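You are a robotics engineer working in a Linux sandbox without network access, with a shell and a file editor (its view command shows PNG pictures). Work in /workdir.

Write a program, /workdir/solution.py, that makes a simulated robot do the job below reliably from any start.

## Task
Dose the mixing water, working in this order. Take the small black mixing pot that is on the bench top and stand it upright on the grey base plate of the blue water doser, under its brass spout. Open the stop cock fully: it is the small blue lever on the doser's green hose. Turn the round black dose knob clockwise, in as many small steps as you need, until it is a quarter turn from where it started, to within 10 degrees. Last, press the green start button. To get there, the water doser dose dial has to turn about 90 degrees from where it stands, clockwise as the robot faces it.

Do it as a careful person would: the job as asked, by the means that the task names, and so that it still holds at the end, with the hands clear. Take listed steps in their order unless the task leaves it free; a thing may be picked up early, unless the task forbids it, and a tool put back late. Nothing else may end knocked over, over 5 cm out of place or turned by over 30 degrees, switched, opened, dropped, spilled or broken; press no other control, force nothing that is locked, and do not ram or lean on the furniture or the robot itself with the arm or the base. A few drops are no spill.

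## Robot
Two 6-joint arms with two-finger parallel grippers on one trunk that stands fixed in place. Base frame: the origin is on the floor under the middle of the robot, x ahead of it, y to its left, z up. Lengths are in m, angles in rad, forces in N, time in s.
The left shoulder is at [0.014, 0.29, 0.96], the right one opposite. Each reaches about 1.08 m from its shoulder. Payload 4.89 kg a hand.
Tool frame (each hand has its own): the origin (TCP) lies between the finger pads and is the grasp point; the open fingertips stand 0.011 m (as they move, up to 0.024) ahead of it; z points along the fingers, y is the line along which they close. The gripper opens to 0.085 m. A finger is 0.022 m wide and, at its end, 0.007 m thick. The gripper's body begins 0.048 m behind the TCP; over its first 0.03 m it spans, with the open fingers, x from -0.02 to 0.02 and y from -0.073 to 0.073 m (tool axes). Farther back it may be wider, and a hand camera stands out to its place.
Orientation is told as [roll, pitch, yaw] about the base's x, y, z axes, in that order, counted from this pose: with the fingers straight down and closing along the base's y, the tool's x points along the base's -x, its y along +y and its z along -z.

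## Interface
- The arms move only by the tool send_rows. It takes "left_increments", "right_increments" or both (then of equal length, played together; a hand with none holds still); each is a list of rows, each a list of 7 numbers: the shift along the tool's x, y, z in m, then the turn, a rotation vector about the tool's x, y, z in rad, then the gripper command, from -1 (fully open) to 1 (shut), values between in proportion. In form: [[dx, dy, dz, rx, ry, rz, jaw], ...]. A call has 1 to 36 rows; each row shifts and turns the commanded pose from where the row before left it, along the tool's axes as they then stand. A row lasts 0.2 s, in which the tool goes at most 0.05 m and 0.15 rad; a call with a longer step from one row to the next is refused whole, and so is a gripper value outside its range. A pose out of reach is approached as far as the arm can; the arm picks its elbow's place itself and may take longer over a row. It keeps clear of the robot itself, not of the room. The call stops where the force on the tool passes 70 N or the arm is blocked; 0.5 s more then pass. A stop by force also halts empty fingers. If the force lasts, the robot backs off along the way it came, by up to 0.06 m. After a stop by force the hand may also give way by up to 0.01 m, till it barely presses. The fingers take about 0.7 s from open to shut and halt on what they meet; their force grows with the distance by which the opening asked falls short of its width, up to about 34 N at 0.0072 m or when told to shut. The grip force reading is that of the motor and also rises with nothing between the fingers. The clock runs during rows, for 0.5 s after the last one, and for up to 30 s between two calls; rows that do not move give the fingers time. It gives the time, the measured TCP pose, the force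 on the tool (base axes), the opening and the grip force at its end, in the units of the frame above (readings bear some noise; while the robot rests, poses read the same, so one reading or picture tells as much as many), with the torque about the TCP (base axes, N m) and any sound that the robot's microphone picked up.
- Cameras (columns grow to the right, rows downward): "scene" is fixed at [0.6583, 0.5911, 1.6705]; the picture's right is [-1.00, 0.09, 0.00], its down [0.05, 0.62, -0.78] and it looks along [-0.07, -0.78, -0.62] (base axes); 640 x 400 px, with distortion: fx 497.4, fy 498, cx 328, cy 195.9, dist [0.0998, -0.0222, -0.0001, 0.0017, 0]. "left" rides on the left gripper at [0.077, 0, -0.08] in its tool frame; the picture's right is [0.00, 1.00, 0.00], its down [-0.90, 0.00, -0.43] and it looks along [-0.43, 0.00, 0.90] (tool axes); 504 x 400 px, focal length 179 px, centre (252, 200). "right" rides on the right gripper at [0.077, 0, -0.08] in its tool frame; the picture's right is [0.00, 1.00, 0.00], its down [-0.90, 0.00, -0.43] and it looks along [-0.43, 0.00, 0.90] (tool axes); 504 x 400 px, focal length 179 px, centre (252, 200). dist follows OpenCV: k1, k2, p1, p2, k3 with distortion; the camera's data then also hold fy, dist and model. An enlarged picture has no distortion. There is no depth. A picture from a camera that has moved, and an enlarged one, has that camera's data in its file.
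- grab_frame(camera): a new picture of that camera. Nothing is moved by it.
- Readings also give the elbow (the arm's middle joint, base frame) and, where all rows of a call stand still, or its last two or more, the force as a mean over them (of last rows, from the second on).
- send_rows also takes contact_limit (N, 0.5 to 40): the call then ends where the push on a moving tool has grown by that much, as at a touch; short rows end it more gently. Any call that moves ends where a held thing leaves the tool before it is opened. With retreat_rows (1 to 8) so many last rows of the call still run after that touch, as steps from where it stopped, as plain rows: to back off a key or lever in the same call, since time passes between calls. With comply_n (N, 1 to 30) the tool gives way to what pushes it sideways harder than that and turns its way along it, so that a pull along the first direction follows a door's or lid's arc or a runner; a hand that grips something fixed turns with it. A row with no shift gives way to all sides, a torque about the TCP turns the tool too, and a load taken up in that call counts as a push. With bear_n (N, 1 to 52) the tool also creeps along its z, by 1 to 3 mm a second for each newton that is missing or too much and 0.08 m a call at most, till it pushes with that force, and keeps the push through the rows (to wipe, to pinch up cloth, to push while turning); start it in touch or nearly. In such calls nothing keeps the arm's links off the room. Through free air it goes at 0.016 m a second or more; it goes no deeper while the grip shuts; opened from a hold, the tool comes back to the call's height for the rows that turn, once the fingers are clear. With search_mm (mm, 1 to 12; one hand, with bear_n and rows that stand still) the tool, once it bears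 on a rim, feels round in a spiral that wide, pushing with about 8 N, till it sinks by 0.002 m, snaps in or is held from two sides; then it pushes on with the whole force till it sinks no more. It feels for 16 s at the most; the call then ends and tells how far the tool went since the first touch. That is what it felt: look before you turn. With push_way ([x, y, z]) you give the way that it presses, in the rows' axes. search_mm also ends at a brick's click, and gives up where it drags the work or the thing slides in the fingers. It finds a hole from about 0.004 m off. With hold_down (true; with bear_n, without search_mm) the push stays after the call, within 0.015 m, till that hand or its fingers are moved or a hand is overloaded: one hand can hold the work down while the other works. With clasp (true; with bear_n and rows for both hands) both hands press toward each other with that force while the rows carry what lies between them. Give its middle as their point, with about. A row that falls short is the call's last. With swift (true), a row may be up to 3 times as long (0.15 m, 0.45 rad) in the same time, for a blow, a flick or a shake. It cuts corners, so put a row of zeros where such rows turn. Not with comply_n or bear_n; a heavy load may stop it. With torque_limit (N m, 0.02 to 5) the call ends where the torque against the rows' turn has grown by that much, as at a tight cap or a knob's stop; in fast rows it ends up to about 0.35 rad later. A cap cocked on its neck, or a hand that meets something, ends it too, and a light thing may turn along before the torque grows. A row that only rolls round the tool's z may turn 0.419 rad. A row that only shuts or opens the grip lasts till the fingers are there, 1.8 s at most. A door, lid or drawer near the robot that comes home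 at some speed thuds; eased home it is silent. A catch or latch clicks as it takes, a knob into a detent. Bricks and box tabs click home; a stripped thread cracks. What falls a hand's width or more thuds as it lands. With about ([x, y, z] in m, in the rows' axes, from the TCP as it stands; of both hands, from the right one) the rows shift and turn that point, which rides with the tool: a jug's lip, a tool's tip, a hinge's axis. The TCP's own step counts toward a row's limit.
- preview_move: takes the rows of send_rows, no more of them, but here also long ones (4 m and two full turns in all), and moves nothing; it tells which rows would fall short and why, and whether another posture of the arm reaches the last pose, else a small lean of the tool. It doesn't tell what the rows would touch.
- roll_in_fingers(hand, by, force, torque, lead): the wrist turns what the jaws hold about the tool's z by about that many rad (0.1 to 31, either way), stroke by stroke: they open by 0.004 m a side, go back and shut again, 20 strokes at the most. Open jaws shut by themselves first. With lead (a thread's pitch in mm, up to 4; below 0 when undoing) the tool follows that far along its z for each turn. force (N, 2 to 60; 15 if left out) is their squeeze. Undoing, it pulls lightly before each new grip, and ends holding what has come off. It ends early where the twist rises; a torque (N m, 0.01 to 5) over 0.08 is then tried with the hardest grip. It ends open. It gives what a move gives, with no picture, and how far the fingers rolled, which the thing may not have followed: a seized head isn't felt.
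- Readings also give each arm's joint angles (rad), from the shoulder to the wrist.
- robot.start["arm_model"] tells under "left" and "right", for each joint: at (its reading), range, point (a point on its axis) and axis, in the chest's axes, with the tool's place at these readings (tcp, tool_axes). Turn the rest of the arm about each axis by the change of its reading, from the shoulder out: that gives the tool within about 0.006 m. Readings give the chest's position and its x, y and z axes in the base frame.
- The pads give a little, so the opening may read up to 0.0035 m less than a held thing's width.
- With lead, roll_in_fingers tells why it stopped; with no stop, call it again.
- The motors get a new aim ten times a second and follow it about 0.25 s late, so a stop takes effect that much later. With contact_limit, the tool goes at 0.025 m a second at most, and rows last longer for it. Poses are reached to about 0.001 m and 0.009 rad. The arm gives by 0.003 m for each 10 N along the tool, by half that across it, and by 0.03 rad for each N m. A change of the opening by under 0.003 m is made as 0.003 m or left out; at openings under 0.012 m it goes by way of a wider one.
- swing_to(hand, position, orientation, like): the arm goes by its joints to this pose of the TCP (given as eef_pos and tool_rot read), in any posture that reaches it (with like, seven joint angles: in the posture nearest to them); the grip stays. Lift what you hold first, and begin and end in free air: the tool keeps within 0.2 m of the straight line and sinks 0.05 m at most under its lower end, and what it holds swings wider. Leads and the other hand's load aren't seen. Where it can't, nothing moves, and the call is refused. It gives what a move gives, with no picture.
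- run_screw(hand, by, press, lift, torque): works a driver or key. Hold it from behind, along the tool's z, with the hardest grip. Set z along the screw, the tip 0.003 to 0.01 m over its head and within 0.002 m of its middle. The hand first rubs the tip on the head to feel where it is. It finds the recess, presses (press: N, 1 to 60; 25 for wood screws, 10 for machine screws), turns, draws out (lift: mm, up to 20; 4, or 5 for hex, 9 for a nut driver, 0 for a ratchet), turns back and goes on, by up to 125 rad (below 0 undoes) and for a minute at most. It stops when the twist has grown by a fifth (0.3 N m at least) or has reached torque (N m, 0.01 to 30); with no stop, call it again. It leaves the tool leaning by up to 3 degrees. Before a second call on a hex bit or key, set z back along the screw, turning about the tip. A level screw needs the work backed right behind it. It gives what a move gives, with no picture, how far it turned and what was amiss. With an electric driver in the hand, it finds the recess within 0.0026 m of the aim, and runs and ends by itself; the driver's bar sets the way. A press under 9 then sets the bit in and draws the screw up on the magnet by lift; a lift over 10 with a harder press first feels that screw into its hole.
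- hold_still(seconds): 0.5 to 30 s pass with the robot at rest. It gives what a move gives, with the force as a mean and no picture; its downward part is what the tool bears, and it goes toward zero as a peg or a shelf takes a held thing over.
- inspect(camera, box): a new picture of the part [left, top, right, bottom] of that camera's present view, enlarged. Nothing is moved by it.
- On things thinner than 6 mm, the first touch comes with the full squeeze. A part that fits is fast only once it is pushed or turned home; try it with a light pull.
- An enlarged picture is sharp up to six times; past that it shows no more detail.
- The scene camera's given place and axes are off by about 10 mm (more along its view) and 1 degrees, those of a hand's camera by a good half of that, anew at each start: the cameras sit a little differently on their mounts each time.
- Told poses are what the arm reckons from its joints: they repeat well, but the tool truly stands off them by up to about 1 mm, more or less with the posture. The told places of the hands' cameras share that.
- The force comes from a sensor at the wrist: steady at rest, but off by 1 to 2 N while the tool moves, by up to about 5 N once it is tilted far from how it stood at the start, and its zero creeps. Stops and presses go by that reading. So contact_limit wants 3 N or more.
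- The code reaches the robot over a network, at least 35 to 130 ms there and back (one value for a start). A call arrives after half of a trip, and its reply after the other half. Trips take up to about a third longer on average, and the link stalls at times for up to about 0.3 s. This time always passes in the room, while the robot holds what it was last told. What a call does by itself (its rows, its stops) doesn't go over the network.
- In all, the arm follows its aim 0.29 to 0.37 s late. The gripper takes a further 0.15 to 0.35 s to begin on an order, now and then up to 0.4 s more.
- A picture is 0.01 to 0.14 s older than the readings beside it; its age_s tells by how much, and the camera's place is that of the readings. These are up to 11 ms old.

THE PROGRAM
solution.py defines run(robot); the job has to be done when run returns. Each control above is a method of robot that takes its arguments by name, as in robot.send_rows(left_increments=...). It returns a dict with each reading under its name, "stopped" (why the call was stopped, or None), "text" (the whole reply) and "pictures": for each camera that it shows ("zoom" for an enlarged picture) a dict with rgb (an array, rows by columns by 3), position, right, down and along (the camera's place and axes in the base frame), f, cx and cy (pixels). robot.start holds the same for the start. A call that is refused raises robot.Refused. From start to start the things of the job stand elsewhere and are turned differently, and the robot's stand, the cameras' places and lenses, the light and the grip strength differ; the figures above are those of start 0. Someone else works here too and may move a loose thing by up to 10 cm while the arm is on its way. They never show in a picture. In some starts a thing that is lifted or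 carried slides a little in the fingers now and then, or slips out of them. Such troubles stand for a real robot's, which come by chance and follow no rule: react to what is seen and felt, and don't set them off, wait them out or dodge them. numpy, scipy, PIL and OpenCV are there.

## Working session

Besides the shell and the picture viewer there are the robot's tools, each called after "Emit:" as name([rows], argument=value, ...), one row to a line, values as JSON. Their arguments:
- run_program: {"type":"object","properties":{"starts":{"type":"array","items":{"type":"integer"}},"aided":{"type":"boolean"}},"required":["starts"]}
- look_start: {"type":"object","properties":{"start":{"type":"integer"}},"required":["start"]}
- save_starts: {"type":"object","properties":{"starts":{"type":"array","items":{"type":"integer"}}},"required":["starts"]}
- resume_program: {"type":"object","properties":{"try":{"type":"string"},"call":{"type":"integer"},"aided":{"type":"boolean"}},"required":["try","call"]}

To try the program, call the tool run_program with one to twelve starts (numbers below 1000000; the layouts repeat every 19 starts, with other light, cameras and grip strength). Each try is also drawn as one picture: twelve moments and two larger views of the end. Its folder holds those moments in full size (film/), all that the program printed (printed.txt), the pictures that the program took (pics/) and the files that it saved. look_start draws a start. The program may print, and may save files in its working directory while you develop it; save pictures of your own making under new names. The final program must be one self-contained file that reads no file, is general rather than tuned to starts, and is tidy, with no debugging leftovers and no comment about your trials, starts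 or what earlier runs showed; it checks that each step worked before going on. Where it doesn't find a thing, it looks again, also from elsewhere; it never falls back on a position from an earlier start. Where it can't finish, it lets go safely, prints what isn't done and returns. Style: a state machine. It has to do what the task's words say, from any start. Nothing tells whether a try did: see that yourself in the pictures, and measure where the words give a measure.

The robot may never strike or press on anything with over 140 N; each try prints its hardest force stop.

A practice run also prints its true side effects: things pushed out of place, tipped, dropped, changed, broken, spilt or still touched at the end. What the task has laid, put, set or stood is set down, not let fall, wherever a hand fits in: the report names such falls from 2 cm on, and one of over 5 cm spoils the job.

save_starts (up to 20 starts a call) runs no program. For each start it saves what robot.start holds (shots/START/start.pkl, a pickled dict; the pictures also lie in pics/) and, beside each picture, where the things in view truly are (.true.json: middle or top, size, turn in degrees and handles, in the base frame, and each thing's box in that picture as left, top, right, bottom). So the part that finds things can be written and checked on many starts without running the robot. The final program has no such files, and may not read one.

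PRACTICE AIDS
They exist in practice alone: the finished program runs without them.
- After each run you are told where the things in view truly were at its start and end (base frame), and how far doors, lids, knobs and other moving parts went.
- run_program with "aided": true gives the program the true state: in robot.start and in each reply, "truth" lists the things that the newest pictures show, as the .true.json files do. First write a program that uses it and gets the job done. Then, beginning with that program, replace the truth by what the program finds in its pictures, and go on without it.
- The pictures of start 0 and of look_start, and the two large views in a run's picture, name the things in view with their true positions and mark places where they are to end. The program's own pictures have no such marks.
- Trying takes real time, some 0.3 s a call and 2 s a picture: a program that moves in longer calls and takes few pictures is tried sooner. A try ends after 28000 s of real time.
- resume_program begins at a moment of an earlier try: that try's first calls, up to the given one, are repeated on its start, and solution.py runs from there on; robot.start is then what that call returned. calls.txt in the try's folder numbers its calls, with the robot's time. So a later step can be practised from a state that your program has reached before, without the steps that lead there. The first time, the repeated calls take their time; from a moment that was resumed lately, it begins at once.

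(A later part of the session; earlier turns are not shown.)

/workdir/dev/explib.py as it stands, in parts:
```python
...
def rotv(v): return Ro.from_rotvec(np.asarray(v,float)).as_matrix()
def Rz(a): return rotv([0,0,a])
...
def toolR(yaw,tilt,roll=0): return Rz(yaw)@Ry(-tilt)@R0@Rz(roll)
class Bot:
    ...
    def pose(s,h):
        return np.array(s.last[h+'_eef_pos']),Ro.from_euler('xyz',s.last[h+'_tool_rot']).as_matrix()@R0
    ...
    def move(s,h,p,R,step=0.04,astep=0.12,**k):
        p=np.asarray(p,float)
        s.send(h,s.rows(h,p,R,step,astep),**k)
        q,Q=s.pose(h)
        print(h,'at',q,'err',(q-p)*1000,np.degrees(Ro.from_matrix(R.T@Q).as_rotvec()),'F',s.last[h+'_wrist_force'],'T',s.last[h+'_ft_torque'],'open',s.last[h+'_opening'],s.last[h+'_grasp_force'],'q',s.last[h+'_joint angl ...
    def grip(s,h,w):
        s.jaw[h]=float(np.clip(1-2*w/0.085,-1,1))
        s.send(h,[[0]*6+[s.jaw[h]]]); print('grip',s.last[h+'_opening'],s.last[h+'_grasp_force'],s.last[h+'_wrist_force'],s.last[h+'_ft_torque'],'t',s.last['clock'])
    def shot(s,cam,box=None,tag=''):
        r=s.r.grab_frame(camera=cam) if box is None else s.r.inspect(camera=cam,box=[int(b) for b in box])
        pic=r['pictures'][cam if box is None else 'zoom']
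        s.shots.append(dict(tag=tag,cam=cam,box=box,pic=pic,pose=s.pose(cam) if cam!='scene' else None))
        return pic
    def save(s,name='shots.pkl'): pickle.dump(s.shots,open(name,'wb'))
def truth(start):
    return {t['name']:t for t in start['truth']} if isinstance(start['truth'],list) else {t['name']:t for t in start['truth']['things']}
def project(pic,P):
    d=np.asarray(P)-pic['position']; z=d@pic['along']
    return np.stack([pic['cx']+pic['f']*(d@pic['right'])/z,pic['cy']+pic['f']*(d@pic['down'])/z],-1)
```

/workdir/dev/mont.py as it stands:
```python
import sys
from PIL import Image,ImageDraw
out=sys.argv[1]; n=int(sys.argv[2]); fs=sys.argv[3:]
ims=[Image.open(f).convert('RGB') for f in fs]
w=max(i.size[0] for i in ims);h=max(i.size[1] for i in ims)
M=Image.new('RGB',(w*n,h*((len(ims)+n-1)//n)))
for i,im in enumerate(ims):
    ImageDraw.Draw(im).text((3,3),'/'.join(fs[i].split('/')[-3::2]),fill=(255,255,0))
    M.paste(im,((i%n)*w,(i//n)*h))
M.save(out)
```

View /workdir/dev/m.png

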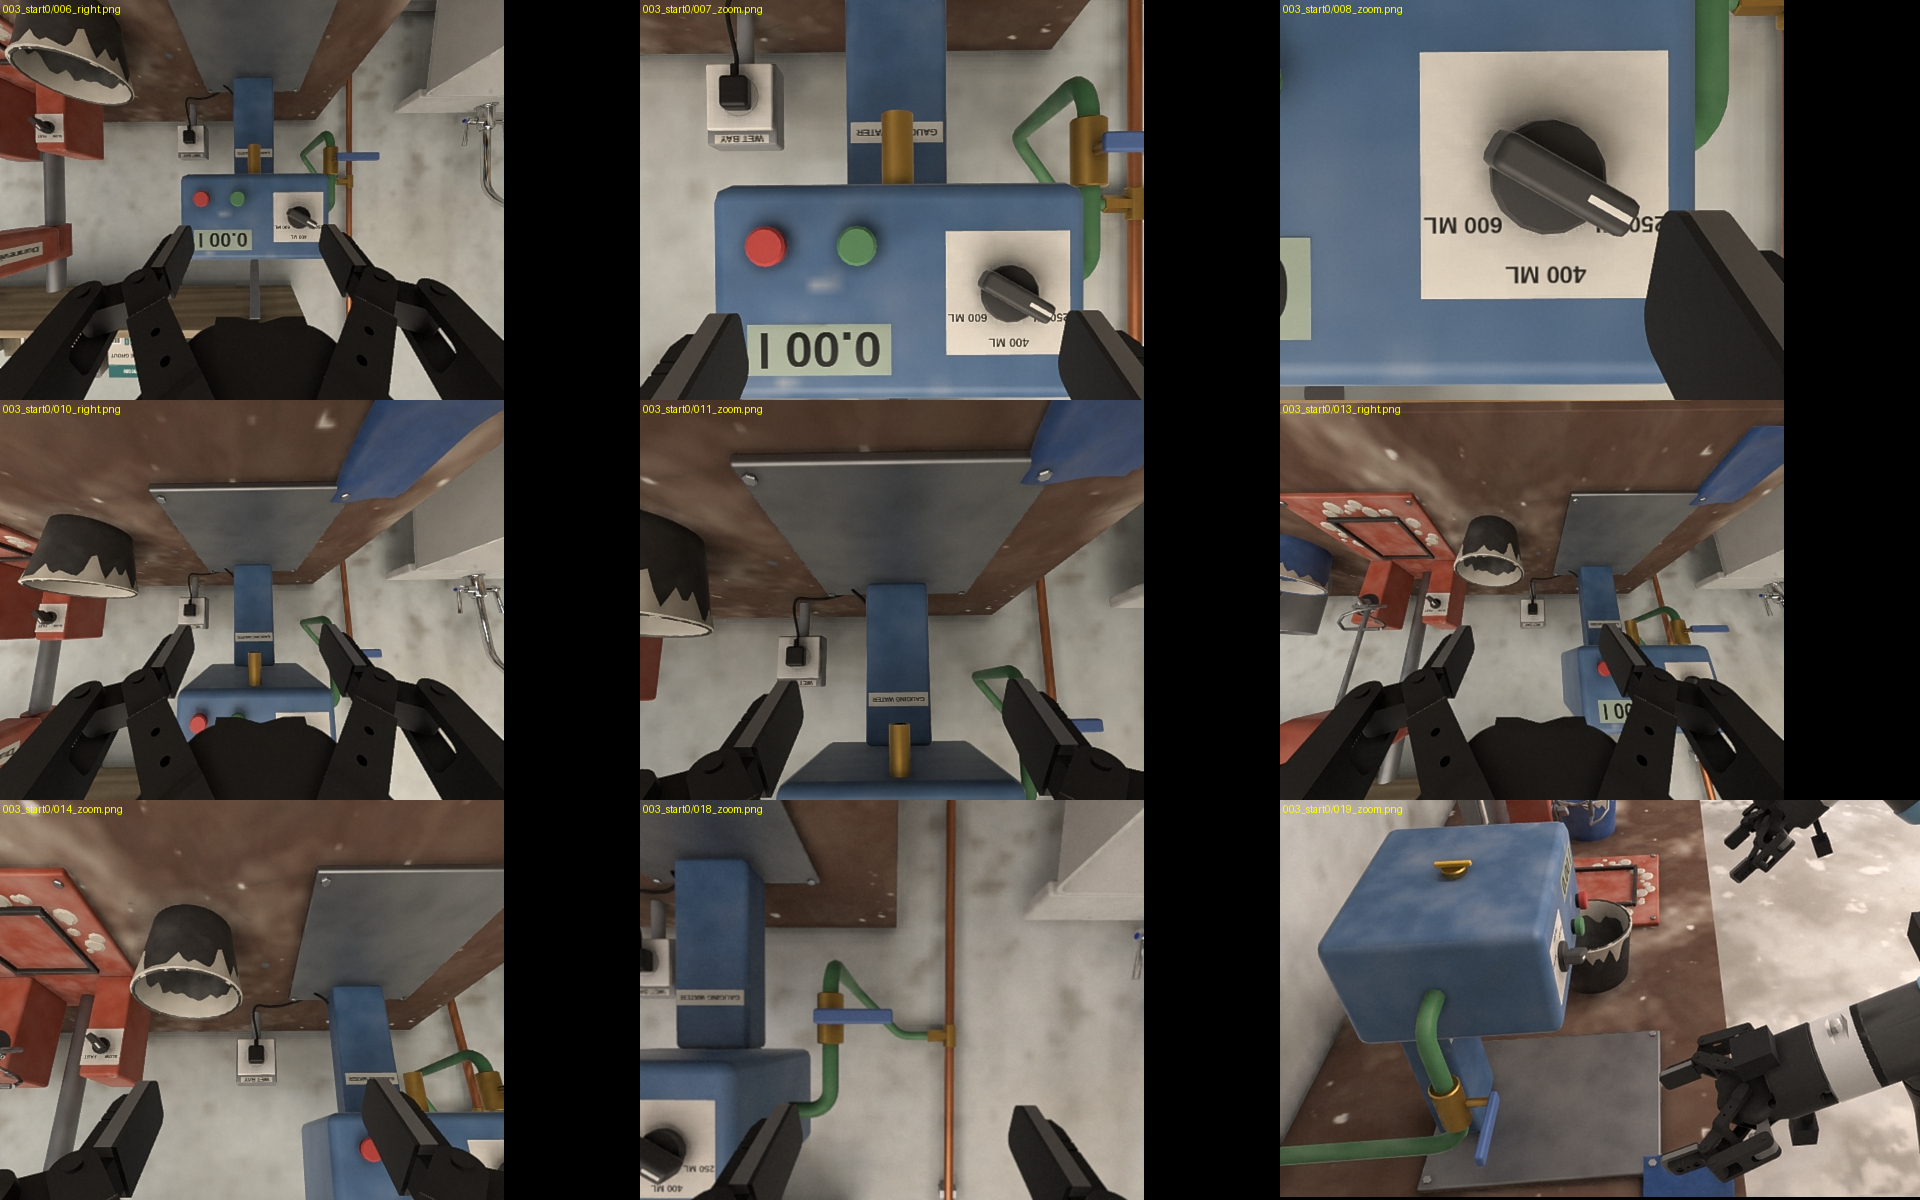

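View /workdir/runs/003_start0/film.png

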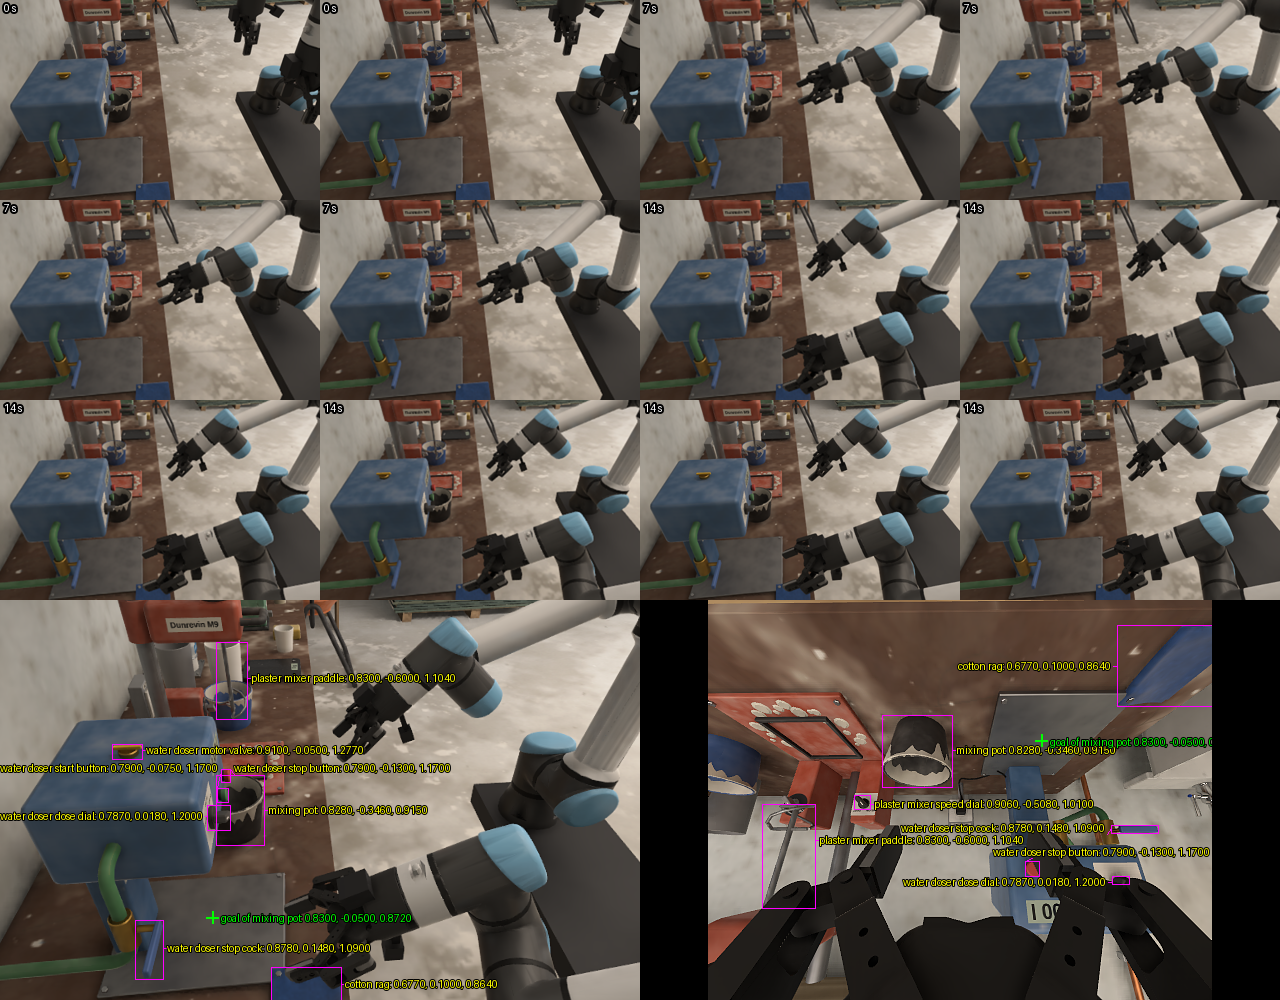

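```bash
cd /workdir; cat > dev/e2.py <<'E'
def aim(target,yaw,tilt,roll,dist):
    R=toolR(yaw,np.radians(tilt),np.radians(roll))
    cam=np.asarray(target)-dist*R@np.array([-0.15,0,0.989])
    return cam-R@np.array([0.077,0,-0.08]),R
def run(robot):
    b=Bot(robot); T=truth(robot.start)
    o=np.array(T['doser stand']['top']); o[2]=0; yaw=np.radians(T['doser stand']['yaw']-180); D=lambda *v:o+Rz(yaw)@np.array(v,float)
    b.move('left',[0.3,0.5,1.3],toolR(0,0))
    def zoom(cam,P,half,tag):
        p=b.shot(cam,tag=tag+'_wide') ; c=project(p,P); hw=half*p['f']/((P-p['position'])@p['along'])
        x0,y0=max(0,c[0]-hw),max(0,c[1]-hw*0.79); b.shot(cam,[x0,y0,min(504,c[0]+hw),min(400,c[1]+hw*0.79)],tag=tag)
    C=D(-0.03,0,1.2)
    for dy,t,r,d in [(0,80,0,0.3),(25,75,60,0.25),(-20,75,-60,0.25),(10,50,0,0.25),(30,90,0,0.22),(0,90,90,0.22),(0,90,-90,0.22)]:
        b.move('right',*aim(C,yaw+np.radians(dy),t,r,d)); b.last=robot.hold_still(seconds=0.5)
        zoom('right',C,0.15,'panel')
    for P,dy,t,d,half in [(D(0.046,0.2,1.09),10,75,0.3,0.08),(D(0.046,0.2,1.09),40,60,0.33,0.08),(D(0,0,1.05),0,65,0.3,0.2),(D(0,-0.5,1.1),-10,70,0.5,0.4),(D(0,-0.5,1.1),-45,60,0.5,0.4),(D(0,-0.3,0.95),-20,45,0.3,0.12),(D(0,-0.3,0.95),0,20,0.3,0.12)]:
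        b.move('right',*aim(P,yaw+np.radians(dy),t,0,d)); b.last=robot.hold_still(seconds=0.5)
        zoom('right',P,half,'geo')
    # look at the other hand
    b.move('right',[0.45,-0.3,1.3],toolR(0,0.5))
    b.move('left',[0.52,0.2,1.2],toolR(0,0))
    b.move('right',*aim(np.array([0.52,0.2,1.3]),np.radians(60),70,0,0.4)); b.last=robot.hold_still(seconds=0.5)
    b.move('left',[0.52,0.2,1.2],toolR(np.radians(-30),0)); b.last=robot.hold_still(seconds=0.5)
    zoom('right',np.array([0.52,0.2,1.28]),0.15,'hand'); b.shots[-1]['other']=b.pose('left')
    b.move('left',[0.52,0.2,1.2],toolR(np.radians(60),0)); b.last=robot.hold_still(seconds=0.5)
    zoom('right',np.array([0.52,0.2,1.28]),0.15,'hand'); b.shots[-1]['other']=b.pose('left')
    b.grip('left',0)
    zoom('right',np.array([0.52,0.2,1.26]),0.1,'hand'); b.shots[-1]['other']=b.pose('left')
    b.grip('left',0.035)
    zoom('right',np.array([0.52,0.2,1.26]),0.1,'hand'); b.shots[-1]['other']=b.pose('left')
    b.save()
E
cat dev/explib.py dev/e2.py > solution.py
```

```text
(no output)
```

Emit:
run_program(starts=[0], aided=true)

```text
start 0: the program ran to its end; ended at 81 s after 75 calls; force stops 0; side effects: none; picture: runs/004_start0/film.png
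truly, at the start (base frame, m): mixing pot middle [0.828, -0.346, 0.915], turned 53.0 degrees; doser stand top [0.83, -0.05, 0.872], turned 180.0 degrees; water doser stop cock middle [0.878, 0.148, 1.09], turned to 0.0 degrees (shut 0.0, open 90.0); water doser dose dial middle [0.787, 0.018, 1.2], turned to 0.0 degrees (shut 0.0, open 120.0); water doser start button middle [0.79, -0.075, 1.17], slid to -0.0 (shut 0.0, open 0.005); water doser stop button middle [0.79, -0.13, 1.17], slid to -0.0 (shut 0.0, open 0.005)
truly, at the end (base frame, m): mixing pot middle [0.828, -0.346, 0.915], turned 53.0 degrees; doser stand top [0.83, -0.05, 0.872], turned 180.0 degrees; water doser stop cock middle [0.878, 0.148, 1.09], turned to 0.0 degrees (shut 0.0, open 90.0); water doser dose dial middle [0.787, 0.018, 1.2], turned to 0.0 degrees (shut 0.0, open 120.0); water doser start button middle [0.79, -0.075, 1.17], slid to -0.0 (shut 0.0, open 0.005); cotton rag middle [0.677, 0.1, 0.864], its own corners [[0.736, 0.149, 0.861], [0.731, 0.149, 0.863], [0.73, 0.151, 0.864], [0.735, 0.143, 0.866]], 26% lying open; water doser stop button middle [0.79, -0.13, 1.17], slid to -0.0 (shut 0.0, open 0.005)
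truly, parts that move: water doser stop cock turns from 0 (shut) to 90 (open) degrees: 0 at the start, 0 to 0 on the way, 0 at the end; water doser dose dial turns from 0 (shut) to 120 (open) degrees: 0 at the start, 0 to 0 on the way, 0 at the end; water doser start button slides from 0 (shut) to 5 (open) mm: -0 at the start, -0 to -0 on the way, -0 at the end; water doser stop button slides from 0 (shut) to 5 (open) mm: -0 at the start, -0 to -0 on the way, -0 at the end; water doser motor valve turns from 0 (shut) to 90 (open) degrees: 0 at the start, 0 to 0 on the way, 0 at the end; plaster mixer paddle turns from 0 (shut) to 360 (open) degrees: 0 at the start, 0 to 0 on the way, 0 at the end; plaster mixer head slides from 0 (shut) to 155 (open) mm: 0 at the start, 0 to 0 on the way, 0 at the end; plaster mixer speed dial turns from 0 (shut) to 90 (open) degrees: 0 at the start, 0 to 0 on the way, 0 at the end
at [0.6775 0.1147 1.1769] err [-0.5202 -0.3908 -0.0957] [-0.1602  0.1694 -0.2917] F [0.5, 0.0, 0.9] T [-0.01, 0.12, 0.03] open 0.0851 0.0 q [0.689, 0.574, 0.0, 1.45, 3.295, 2.063, 0.141] t 38.7
right at [0.7225 0.0218 1.2367] err [-0.5878  0.1086 -0.3007] [ 0.1211 -0.2179  0.004 ] F [-0.3, -0.1, 0.7] T [-0.03, 0.02, -0.01] open 0.0851 0.1 q [0.321, 0.332, 0.0, 1.47, 2.82, 1.248, -0.194] t 41.6
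right at [ 0.6468 -0.0501  1.1714] err [-0.3269 -0.1     0.8168] [-0.1826  0.0265  0.0485] F [0.7, 0.9, 1.2] T [-0.03, 0.19, -0.1] open 0.0851 0.1 q [0.527, 0.262, 0.0, 1.801, 3.14, 2.04, 0.241] t 44.8
right at [ 0.4476 -0.481   1.2444] err [0.5115 1.4824 0.7533] [-0.1415  0.0967 -0.3451] F [1.0, 0.5, 0.8] T [0.01, 0.17, -0.08] open 0.0851 0.1 q [-1.084, -0.949, 0.0, 2.433, 2.515, 0.733, -0.422] t 49.3
right at [ 0.5776 -0.2966  1.3097] err [0.7213 0.2787 0.7179] [ 0.5683 -0.1035  0.3604] F [1.3, 0.9, -0.4] T [-0.1, 0.07, -0.18] open 0.0851 0.0 q [0.34, -0.075, 0.0, 1.677, 2.232, 2.475, 0.824] t 52.5
right at [ 0.7071 -0.3047  1.1263] err [-0.1737  0.6313  0.4425] [-0.2319 -0.0918 -0.0028] F [-0.2, 0.4, 1.0] T [-0.01, 0.08, -0.02] open 0.0851 0.1 q [0.08, 0.148, 0.0, 1.819, 2.707, 1.868, 0.312] t 55.6
right at [ 0.7863 -0.3502  1.164 ] err [ 0.3456 -0.2    -0.576 ] [-0.0973  0.2903 -0.2694] F [0.0, 0.9, 0.2] T [-0.13, 0.01, -0.04] open 0.0851 0.0 q [-0.101, 0.356, 0.0, 1.215, 1.913, 1.534, -0.099] t 58.6
right at [ 0.4502 -0.2999  1.2998] err [ 0.2  0.1 -0.2] [ 0.1719 -0.1719  0.0003] F [0.9, 0.5, 0.4] T [-0.07, 0.11, -0.03] open 0.0851 0.0 q [-0.047, -0.468, 0.0, 1.716, 1.749, 1.552, -0.042] t 62.5
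left at [0.5202 0.2006 1.2   ] err [0.2 0.6 0. ] [-0.0001  0.1146  0.1146] F [-0.1, -0.3, -0.1] T [0.03, 0.0, -0.02] open 0.0851 0.1 q [0.18, 0.01, 0.0, 1.414, 1.422, 1.571, 0.178] t 65.4
right at [ 0.375  -0.0511  1.4248] err [0.3763 0.6992 0.8837] [-0.0501 -0.0155  0.0234] F [0.4, 0.7, 1.6] T [-0.19, 0.08, 0.0] open 0.0851 0.0 q [0.176, -0.499, 0.0, 1.845, 2.402, 0.768, -0.386] t 68.3
left at [0.52   0.2005 1.2002] err [0.  0.5 0.2] [ 0.1146 -0.0003 -0.3208] F [0.0, 0.0, -0.1] T [-0.02, 0.01, 0.0] open 0.0851 0.0 q [0.178, 0.009, 0.0, 1.415, 1.424, 1.569, -0.34] t 71.1
left at [0.5201 0.2005 1.2002] err [0.1 0.5 0.2] [ 0.      0.     -0.1033] F [-0.2, -0.5, 0.2] T [0.06, -0.01, -0.01] open 0.0851 0.0 q [0.18, 0.01, 0.0, 1.414, 1.422, 1.571, 1.229] t 75.8
grip 0.0 27.6 [0.1, -0.6, -0.1] [0.07, 0.02, -0.01] t 79.0
grip 0.0347 0.0 [-0.1, 0.0, 0.3] [0.0, 0.0, -0.01] t 80.4
```

```bash
cd /workdir; head -8 runs/004_start0/printed.txt; Z=$(ls runs/004_start0/pics/*zoom.png); python3 dev/mont.py dev/m.png 3 $(echo "$Z" | head -9);  python3 dev/mont.py dev/m2.png 3 $(echo "$Z" | tail -9)
```

```text
left at [0.2989 0.4998 1.3005] err [-1.1 -0.2  0.5] [ 0.2293 -0.1144  0.1148] F [0.4, 0.3, -0.7] T [-0.05, 0.04, 0.0] open 0.0851 0.0 q [-0.887, -0.529, 0.0, 1.517, 0.988, 1.567, -0.888] t 2.5
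right at [ 0.592  -0.0503  1.2699] err [-0.1489 -0.3     0.7566] [-0.0792  0.0691  0.2505] F [0.2, -0.3, 1.8] T [0.03, 0.24, 0.04] open 0.0851 0.0 q [0.611, 0.176, 0.0, 1.826, 3.358, 2.168, 0.127] t 5.7
right at [ 0.6722 -0.1468  1.2622] err [-0.4747  0.3171 -0.1645] [ 0.2973 -0.0136 -0.2337] F [-0.3, 0.9, 1.3] T [-0.09, 0.14, -0.14] open 0.0851 0.1 q [0.099, 0.066, 0.0, 1.911, 3.266, 1.248, 0.953] t 9.4
right at [0.6642 0.036  1.2628] err [-0.4949  0.3496  0.4355] [-0.3177  0.0026  0.0587] F [1.3, -0.5, 1.3] T [0.08, 0.19, 0.01] open 0.0851 0.0 q [0.744, 0.524, 0.0, 1.272, 2.834, 2.595, -0.578] t 14.7
right at [ 0.6986 -0.0678  1.3388] err [-0.2299  0.039   1.035 ] [-0.0644 -0.0765 -0.054 ] F [1.4, 0.7, 0.6] T [-0.08, 0.19, -0.06] open 0.0851 0.1 q [0.368, 0.202, 0.0, 1.262, 2.328, 1.719, 0.126] t 18.5
right at [ 0.6815 -0.1187  1.2434] err [ 0.6478  0.09   -0.6   ] [ 0.1956 -0.1025 -0.009 ] F [0.1, 0.2, 2.2] T [-0.12, 0.26, -0.02] open 0.0851 0.1 q [0.112, 0.262, 0.0, 1.929, 3.765, 1.161, 0.0] t 21.9
right at [ 0.662  -0.0941  1.2001] err [-0.42 -0.1   0.1 ] [-0.069  -0.0116 -0.1146] F [0.5, 0.5, 1.6] T [0.03, 0.21, -0.06] open 0.0851 0.1 q [0.456, 0.401, 0.0, 1.866, 3.841, 2.026, 1.567] t 26.6
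right at [ 0.6625 -0.0059  1.1999] err [ 0.08  0.1  -0.1 ] [0.012  0.2175 0.1719] F [0.4, -0.3, 1.2] T [0.01, 0.16, 0.03] open 0.0851 0.0 q [0.609, 0.527, 0.0, 1.663, 3.759, 2.183, -1.566] t 34.0
```

View /workdir/dev/m.png

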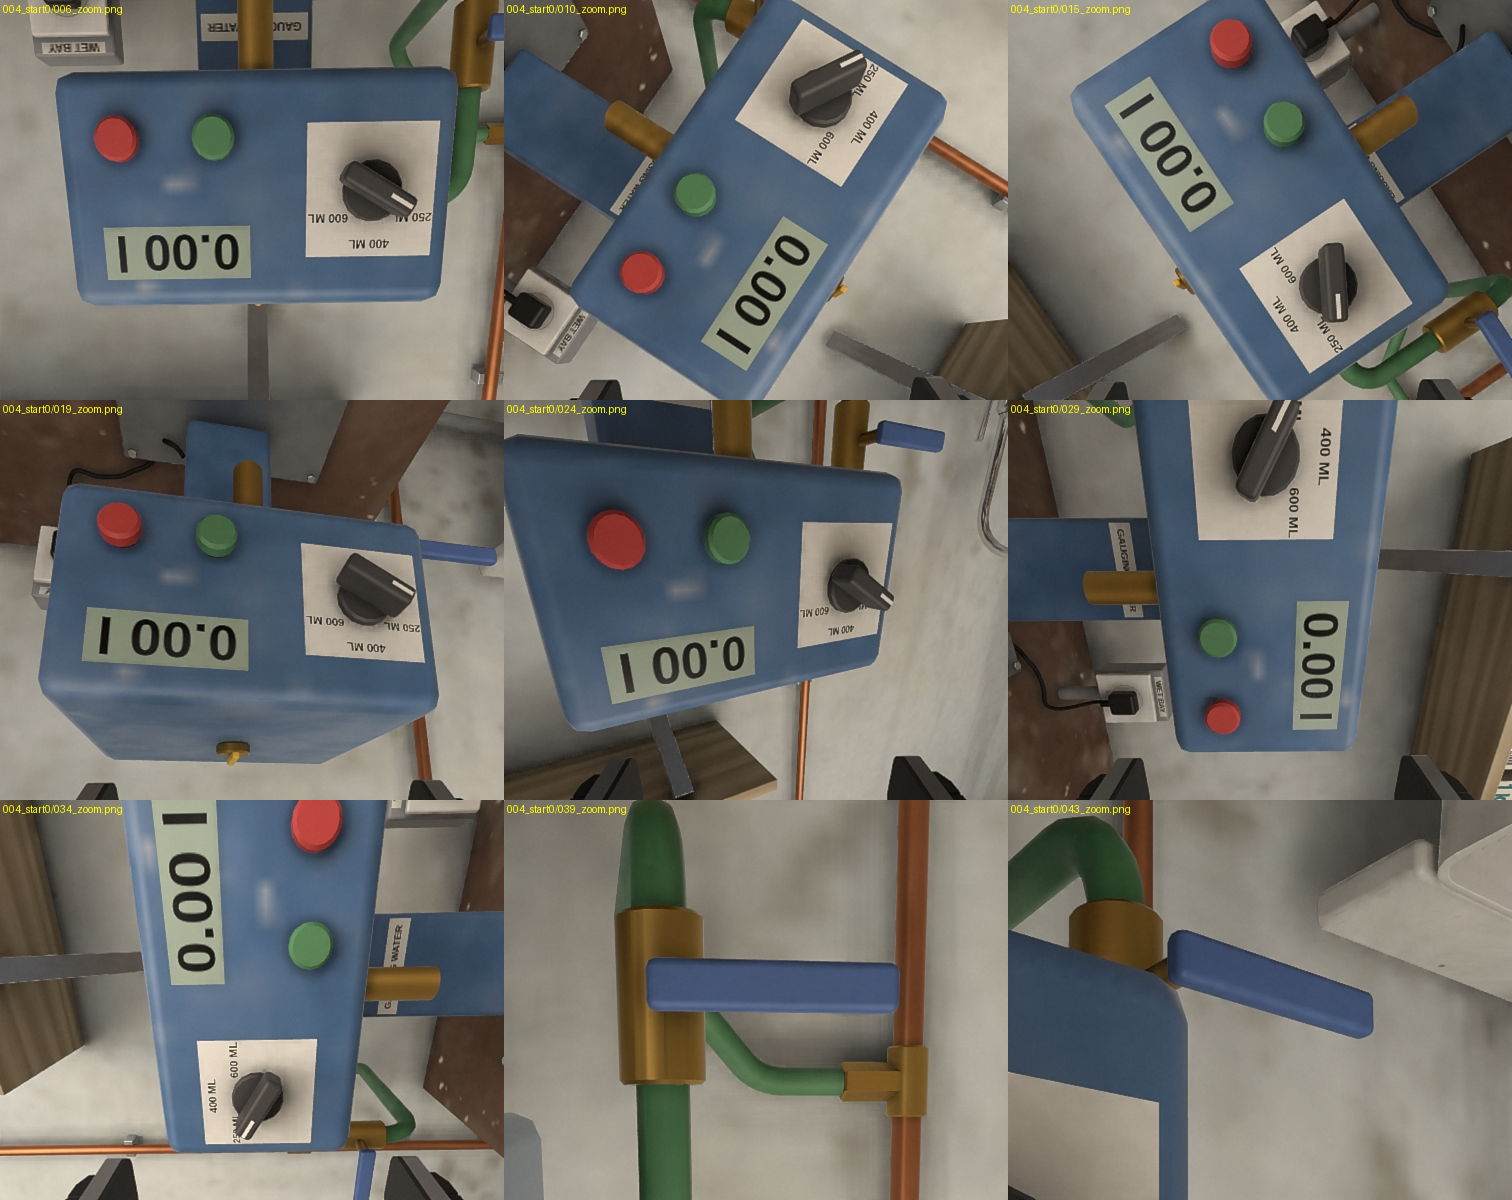

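View /workdir/dev/m2.png

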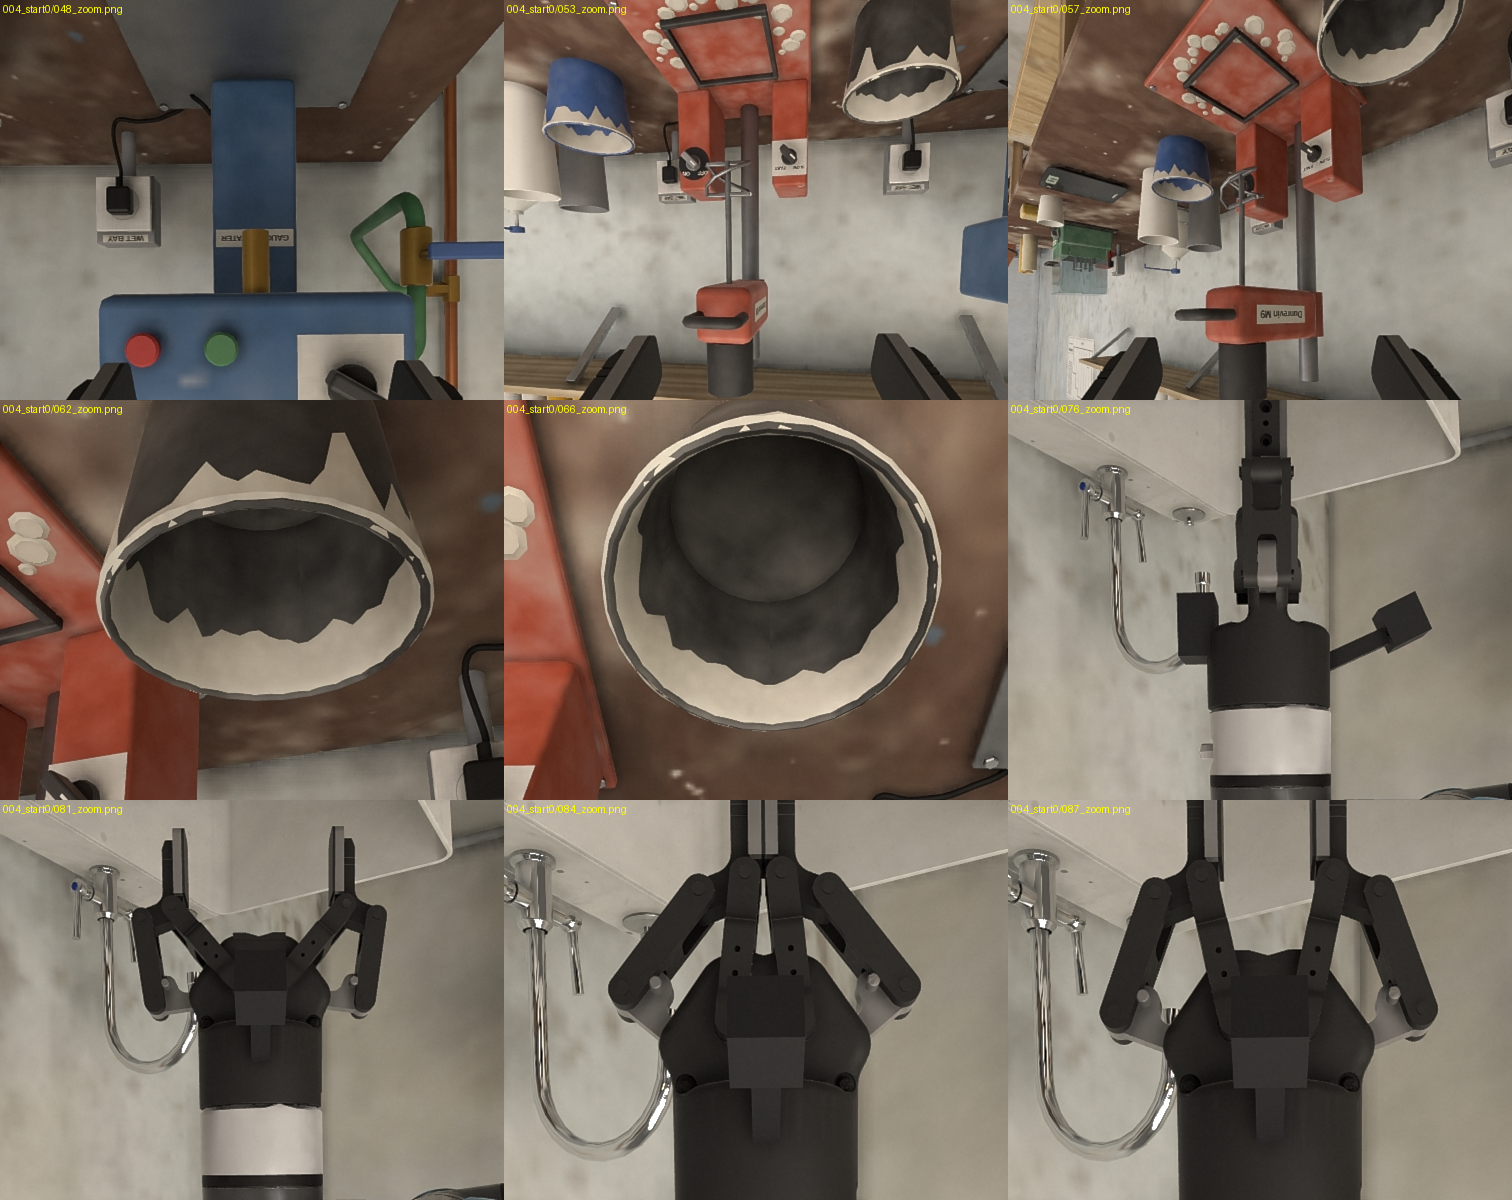

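```bash
cd /workdir; cat > dev/fit1.py <<'E'
import sys; sys.path.insert(0,'dev')
from explib import *
import cv2
from scipy.optimize import least_squares
from scipy.ndimage import map_coordinates
S=pickle.load(open('runs/004_start0/shots.pkl','rb'))
O=np.array([0.83,-0.05,0])
def cam(pic,m):
    A=np.stack([pic['right'],pic['down'],pic['along']],1)
    return pic['position']+A@m[:3],A@rotv(m[3:6])
def proj(pic,m,P):
    c,A=cam(pic,m); q=(np.asarray(P)+O-c)@A
    return np.stack([pic['cx']+pic['f']*(1+m[6])*q[...,0]/q[...,2],pic['cy']+pic['f']*(1+m[6])*q[...,1]/q[...,2]],-1)
def rects(g):
    out=[]
    for (x,y0,y1,z0,z1) in (g[:5],g[5:10]):
        c=np.array([[x,y0,z0],[x,y1,z0],[x,y1,z1],[x,y0,z1]])
        out+=[(c[i],c[(i+1)%4],c.mean(0)) for i in range(4)]
    return out
def measure(pic,m,g,reach):
    im=cv2.GaussianBlur(pic['rgb'].astype(np.float32),(0,0),0.8); ch=im[...,0]
    obs=[]
    for k,(a,b,c) in enumerate(rects(g)):
        A,B,C=proj(pic,m,[a,b,c]); t=(B-A)/np.linalg.norm(B-A); n=np.array([-t[1],t[0]]); n*=np.sign(n@(C-A))
        for u in np.linspace(.12,.88,9):
            p=A+u*(B-A); s=np.arange(-reach,reach+.1,.25); q=p+s[:,None]*n
            if q.min()<2 or q[:,0].max()>501 or q[:,1].max()>397: continue
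            v=map_coordinates(ch,[q[:,1]-.5,q[:,0]-.5],order=1); bl=map_coordinates(im[...,2]-im[...,0],[q[:,1]-.5,q[:,0]-.5],order=1)
            d=np.gradient(v); d2=d*(np.roll(bl,10)>25); i=np.argmax(d2)
            if i<8 or i>len(s)-9 or d2[i]<2: continue
            w=np.clip(d[i-6:i+7],0,None); obs.append((k,p+n*(w@s[i-6:i+7]/w.sum())))
    return obs
m=np.zeros(7); g=np.array([-.0305,.03,.106,1.162,1.238,-.0305,-.091,-.0035,1.2195,1.25])
V=[s['pic'] for s in S if s['tag']=='panel']
for reach in (22,12,6,4):
    obs=[measure(p,m,g,reach) for p in V]
    def res(x):
        m=x[:7].copy();g=x[7:]; E=rects(g); r=[]
        for p,ob in zip(V,obs):
            L=[proj(p,m,[a,b]) for a,b,_ in E]
            for k,q in ob:
                A,B=L[k]; t=(B-A)/np.linalg.norm(B-A); r.append(t[0]*(q-A)[1]-t[1]*(q-A)[0])
        return np.array(r+[m[6]*1e5*FIX])
    FIX=1
    r=least_squares(res,np.r_[m,g],loss='soft_l1',f_scale=.5,x_scale=1e-3); m=r.x[:7];g=r.x[7:]
    print(reach,[len(o) for o in obs],m*1000,g,np.median(abs(r.fun)),np.sqrt(np.mean(r.fun**2)))
FIX=0; r=least_squares(res,np.r_[m,g],loss='soft_l1',f_scale=.5,x_scale=1e-3); print(r.x[:7]*1000,r.x[7:],np.sqrt(np.mean(r.fun**2)))
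pickle.dump((m,g),open('dev/m004.pkl','wb'))
E
python3 dev/fit1.py
```

```text
22 [70, 70, 70, 69, 60, 60, 62] [-1.7832  6.1813 -4.8271 -1.4941 -6.761  10.3133  0.    ] [-0.0304  0.0289  0.1062  1.1615  1.2388 -0.0308 -0.0956 -0.0054  1.2192  1.2513] 0.13982359538079048 0.282486785111086
12 [70, 69, 71, 71, 61, 58, 62] [-1.7724  6.2171 -5.0692 -1.6546 -6.8225 10.4175  0.    ] [-0.0305  0.029   0.1063  1.1615  1.2389 -0.0308 -0.0957 -0.0054  1.2192  1.2514] 0.13595993317248212 0.2989410388981243
6 [70, 69, 71, 71, 61, 58, 62] [-1.7673  6.2184 -5.0252 -1.5925 -6.8646 10.4365  0.    ] [-0.0305  0.029   0.1063  1.1615  1.2388 -0.0308 -0.0957 -0.0054  1.2192  1.2514] 0.1384374894408733 0.30029243309968756
4 [70, 69, 71, 71, 61, 58, 62] [-1.7704  6.2195 -5.0621 -1.6378 -6.8429 10.4079  0.    ] [-0.0305  0.029   0.1063  1.1615  1.2389 -0.0308 -0.0957 -0.0054  1.2192  1.2514] 0.13999449967140964 0.3001587475058474
[-1.7578  6.1909 -5.1097 -1.3862 -6.8644 10.3866  1.4907] [-0.0305  0.0289  0.1062  1.1616  1.2388 -0.0308 -0.0956 -0.0054  1.2192  1.2513] 0.30036650135513565
```

```bash
cd /workdir; cat > dev/tri.py <<'E'
import sys; sys.path.insert(0,'dev')
from explib import *
S=pickle.load(open('runs/004_start0/shots.pkl','rb')); m,g=pickle.load(open('dev/m004.pkl','rb'))
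O=np.array([0.83,-0.05,0])
P=[s['pic'] for s in S if s['tag']=='panel']; G=[s['pic'] for s in S if s['tag']=='geo']; H=[s for s in S if s['tag']=='hand']
def cam(pic):
    A=np.stack([pic['right'],pic['down'],pic['along']],1)
    return pic['position']+A@m[:3]-O,A@rotv(m[3:6])
def ray(pic,u,v):
    c,A=cam(pic); d=A@[(u-pic['cx'])/pic['f'],(v-pic['cy'])/pic['f'],1]; return c,d/np.linalg.norm(d)
def pl(pic,u,v,ax,val):
    c,d=ray(pic,u,v); return c+d*(val-c[ax])/d[ax]
def tri(*a):
    M=np.zeros((3,3));b=np.zeros(3)
    for pic,u,v in a:
        c,d=ray(pic,u,v);N=np.eye(3)-np.outer(d,d);M+=N;b+=N@c
    x=np.linalg.solve(M,b); return x,[round(1000*np.linalg.norm(np.cross(x-ray(*q)[0],ray(*q)[1])),1) for q in a]
def proj(pic,P):
    c,A=cam(pic); q=(np.asarray(P)-c)@A
    return np.stack([pic['cx']+pic['f']*q[...,0]/q[...,2],pic['cy']+pic['f']*q[...,1]/q[...,2]],-1)
if __name__=='__main__':
  print('box',[pl(P[0],u,v,0,-.027) for u,v in [(57,85),(250,69),(457,80),(438,290),(250,303)]])
  print('box rear top',[pl(P[3],u,v,2,1.27) for u,v in [(112,358),(322,363)]])
  print('green',tri((P[0],212,138),(P[1],696-504,195),(P[2],1284-1008,122),(P[4],729-504,138)))
  print('red',tri((P[0],116,139),(P[1],643-504,273),(P[2],1231-1008,41),(P[4],618-504,140)))
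  print('mark',tri((P[0],401,200),(P[1],852-504,62),(P[2],1338-1008,306),(P[3],402,187),(P[4],887-504,199)))
  for u,v in [(343,166),(352,162),(417,200),(410,215)]: print('bar',pl(P[0],u,v,0,-.056))
  print('knob base',pl(P[0],343,188,0,-.036),pl(P[0],401,188,0,-.036),pl(P[0],370,221,0,-.036))
  print('lever', [pl(G[0],u-504,v-800,0,.042) for u,v in [(647,984),(898,988),(770,961),(770,1011)]])
  print('lever tip',tri((G[0],896-504,988-800),(G[1],1370-1008,1016-800),(P[4],943-504,41)))
  print('valve',[pl(G[0],u-504,v-800,0,.074) for u,v in [(617,990),(704,990),(660,908),(660,1084),(637,1120),(690,1120)]])
  print('spout',[pl(G[2],u,v,0,0) for u,v in [(243,260),(269,260),(256,230),(256,292)]], pl(G[2],256,230,0,-.01))
  print('column',[pl(G[2],u,v,2,.872) for u,v in [(212,82),(294,81)]],'plate rear',[pl(G[2],u,v,2,.872) for u,v in [(158,110),(349,107)]],'bench',[pl(G[2],u,v,2,.86) for u,v in [(380,161),(20,166)]])
  f=lambda a,b:tri((G[3],a[0]-504,a[1]),(G[4],b[0]-1008,b[1]))
  print('mix handle',f((686,322),(1177,315)))
  print('head',f((697,288),(1207,288)),f((752,341),(1208,340)),f((766,283),(1320,294)))
  print('ctl',f((773,195),(1302,189)),f((806,196),(1337,199)),f((808,184),(1362,193)),f((805,89),(1334,83)))
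  print('paddle',f((728,196),(1241,204)),f((706,180),(1222,190)))
  print('base',[pl(G[4],u-1008,v,2,.875) for u,v in [(1144,84),(1236,128),(1213,0)]],[pl(G[3],u-504,v,2,.875) for u,v in [(807,0),(809,86),(632,0),(678,90)]])
  print('frame',[pl(G[4],u-1008,v,2,.885) for u,v in [(1185,82),(1236,31),(1298,83),(1246,118)]])
  print('blue pot',[pl(G[3],u-504,v,2,.971) for u,v in [(543,129),(634,145)]])
  print('pot rim',[pl(G[6],u-504,v-400,2,.971) for u,v in [(602,570),(941,570),(772,420),(772,731),(614,570),(929,570)]])
  print('pot floor',[pl(G[6],u-504,v-400,2,.865) for u,v in [(673,505),(864,505),(768,602)]])
  for h,pts,ax in [(H[0],[(1178,593),(1178,663),(1217,593),(1209,640),(1330,640),(1416,592),(1432,628),(1390,651),(1372,612),(1235,560),(1300,560),(1240,460),(1294,460),(1245,420),(1286,420),(1270,706),(1270,775)],1),(H[1],[(178,828),(163,842),(338,827),(355,842),(133,915),(387,912),(145,1005),(378,1005),(260,934),(235,950),(286,950)],0),(H[2],[(609,990),(921,986),(732,830),(795,830),(685,880),(842,880),(765,955)],0),(H[3],[(1100,1015),(1438,1010),(1140,890),(1394,888),(1189,830),(1346,830),(1223,830),(1314,830),(1220,860)],0)]:
    p,R=h['other']; p=p-O
    for u,v in pts:
        c,d=ray(h['pic'],u%504,v%400); c=R.T@(c-p); d=R.T@d; print((c-d*c[ax]/d[ax]).round(3),end=' ')
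    print()
E
python3 dev/tri.py
```

```text
box [array([-0.027 , -0.1156,  1.139 ]), array([-0.027 , -0.0039,  1.1323]), array([-0.027 ,  0.1152,  1.1396]), array([-0.027 ,  0.115 ,  1.2611]), array([-0.027 , -0.0061,  1.2679])]
box rear top [array([ 0.1694, -0.111 ,  1.27  ]), array([0.1709, 0.1065, 1.27  ])]
green (array([-0.0408, -0.0257,  1.1704]), [np.float64(0.3), np.float64(0.8), np.float64(0.1), np.float64(1.0)])
red (array([-0.0408, -0.0805,  1.1703]), [np.float64(0.1), np.float64(0.7), np.float64(0.3), np.float64(0.6)])
mark (array([-0.0585,  0.0784,  1.2066]), [np.float64(0.6), np.float64(0.8), np.float64(0.5), np.float64(0.7), np.float64(0.5)])
bar [-0.056   0.0462  1.1878]
bar [-0.056   0.0511  1.1858]
bar [-0.056   0.0879  1.2061]
bar [-0.056   0.0846  1.2141]
knob base [-0.036   0.0501  1.1983] [-0.036   0.0844  1.1987] [-0.036   0.067   1.2174]
lever [array([0.042 , 0.1615, 1.0908]), array([0.042 , 0.2433, 1.0905]), array([0.042 , 0.2006, 1.083 ]), array([0.042 , 0.2006, 1.0984])]
lever tip (array([0.043 , 0.2429, 1.0899]), [np.float64(0.5), np.float64(0.4), np.float64(0.8)])
valve [array([0.074 , 0.153 , 1.0888]), array([0.074 , 0.1832, 1.0882]), array([0.074 , 0.1684, 1.0615]), array([0.074 , 0.167 , 1.1205]), array([0.074 , 0.1586, 1.1329]), array([0.074 , 0.1774, 1.1331])]
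spout [array([ 0.    , -0.011 ,  1.1031]), array([0.    , 0.01  , 1.1033]), array([ 0.    , -0.0003,  1.0789]), array([ 0.    , -0.0007,  1.1291])] [-0.01   -0.0003  1.0811]
column [array([ 0.1406, -0.0504,  0.872 ]), array([0.1405, 0.0474, 0.872 ])] plate rear [array([ 0.2   , -0.1308,  0.872 ]), array([0.198 , 0.1279, 0.872 ])] bench [array([0.4104, 0.2432, 0.86  ]), array([ 0.4157, -0.4589,  0.86  ])]
mix handle (array([-0.1027, -0.5848,  1.2855]), [np.float64(0.7), np.float64(0.7)])
head (array([-0.0453, -0.59  ,  1.2417]), [np.float64(0.6), np.float64(0.6)]) (array([-0.1081, -0.4919,  1.3128]), [np.float64(6.4), np.float64(6.4)]) (array([ 0.1723, -0.5144,  1.2468]), [np.float64(0.8), np.float64(0.8)])
ctl (array([ 0.0799, -0.4848,  1.0731]), [np.float64(5.8), np.float64(5.8)]) (array([ 0.1101, -0.4304,  1.0841]), [np.float64(8.2), np.float64(8.2)]) (array([ 0.2014, -0.4297,  1.0431]), [np.float64(12.5), np.float64(12.5)]) (array([ 0.111 , -0.4318,  0.8829]), [np.float64(0.9), np.float64(0.9)])
paddle (array([-0.0027, -0.5505,  1.0961]), [np.float64(0.7), np.float64(0.7)]) (array([-0.0221, -0.5793,  1.0714]), [np.float64(2.5), np.float64(2.5)])
base [array([-0.1239, -0.6721,  0.875 ]), array([ 0.0756, -0.6567,  0.875 ]), array([-0.1185, -0.4702,  0.875 ])] [array([-0.0716, -0.4249,  0.875 ]), array([ 0.1156, -0.4242,  0.875 ]), array([-0.1109, -0.6412,  0.875 ]), array([ 0.0834, -0.6699,  0.875 ])]
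frame [array([-0.0796, -0.6072,  0.885 ]), array([-0.0755, -0.475 ,  0.885 ]), array([ 0.064 , -0.4745,  0.885 ]), array([ 0.0597, -0.6058,  0.885 ])]
blue pot [array([-0.0149, -0.8767,  0.971 ]), array([ 0.0782, -0.7629,  0.971 ])]
pot rim [array([-0.0205, -0.3707,  0.971 ]), array([-0.0194, -0.2231,  0.971 ]), array([-0.0778, -0.2973,  0.971 ]), array([ 0.0719, -0.2958,  0.971 ]), array([-0.0205, -0.3655,  0.971 ]), array([-0.0195, -0.2284,  0.971 ])]
pot floor [array([-0.0077, -0.3515,  0.865 ]), array([-0.0069, -0.242 ,  0.865 ]), array([ 0.0534, -0.2967,  0.865 ])]
[-0.055  0.    -0.079] [-0.056  0.    -0.12 ] [-0.031  0.    -0.079] [-0.037  0.    -0.107] [ 0.037  0.    -0.108] [ 0.089  0.    -0.08 ] [ 0.099  0.    -0.102] [ 0.074  0.    -0.115] [ 0.063  0.    -0.092] [-0.02  0.   -0.06] [ 0.019  0.    -0.061] [-0.016  0.    -0.003] [ 0.016  0.    -0.003] [-0.013  0.     0.02 ] [0.012 0.    0.019] [ 0.     0.    -0.147] [-0.     0.    -0.189] 
[ 0.    -0.048  0.016] [ 0.    -0.057  0.008] [0.    0.047 0.015] [0.    0.057 0.006] [ 0.    -0.076 -0.033] [ 0.     0.076 -0.033] [ 0.    -0.07  -0.086] [ 0.     0.071 -0.087] [ 0.     0.    -0.045] [ 0.    -0.015 -0.054] [ 0.     0.016 -0.055] 
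[ 0.    -0.063 -0.059] [ 0.     0.063 -0.059] [ 0.    -0.012  0.002] [0.    0.013 0.001] [-0.    -0.031 -0.017] [ 0.     0.031 -0.018] [ 0.     0.    -0.046] 
[ 0.    -0.068 -0.069] [ 0.     0.068 -0.069] [ 0.    -0.051 -0.021] [ 0.     0.05  -0.021] [ 0.    -0.031  0.002] [0.    0.031 0.001] [ 0.    -0.018  0.002] [0.    0.018 0.001] [ 0.    -0.019 -0.01 ] 
```

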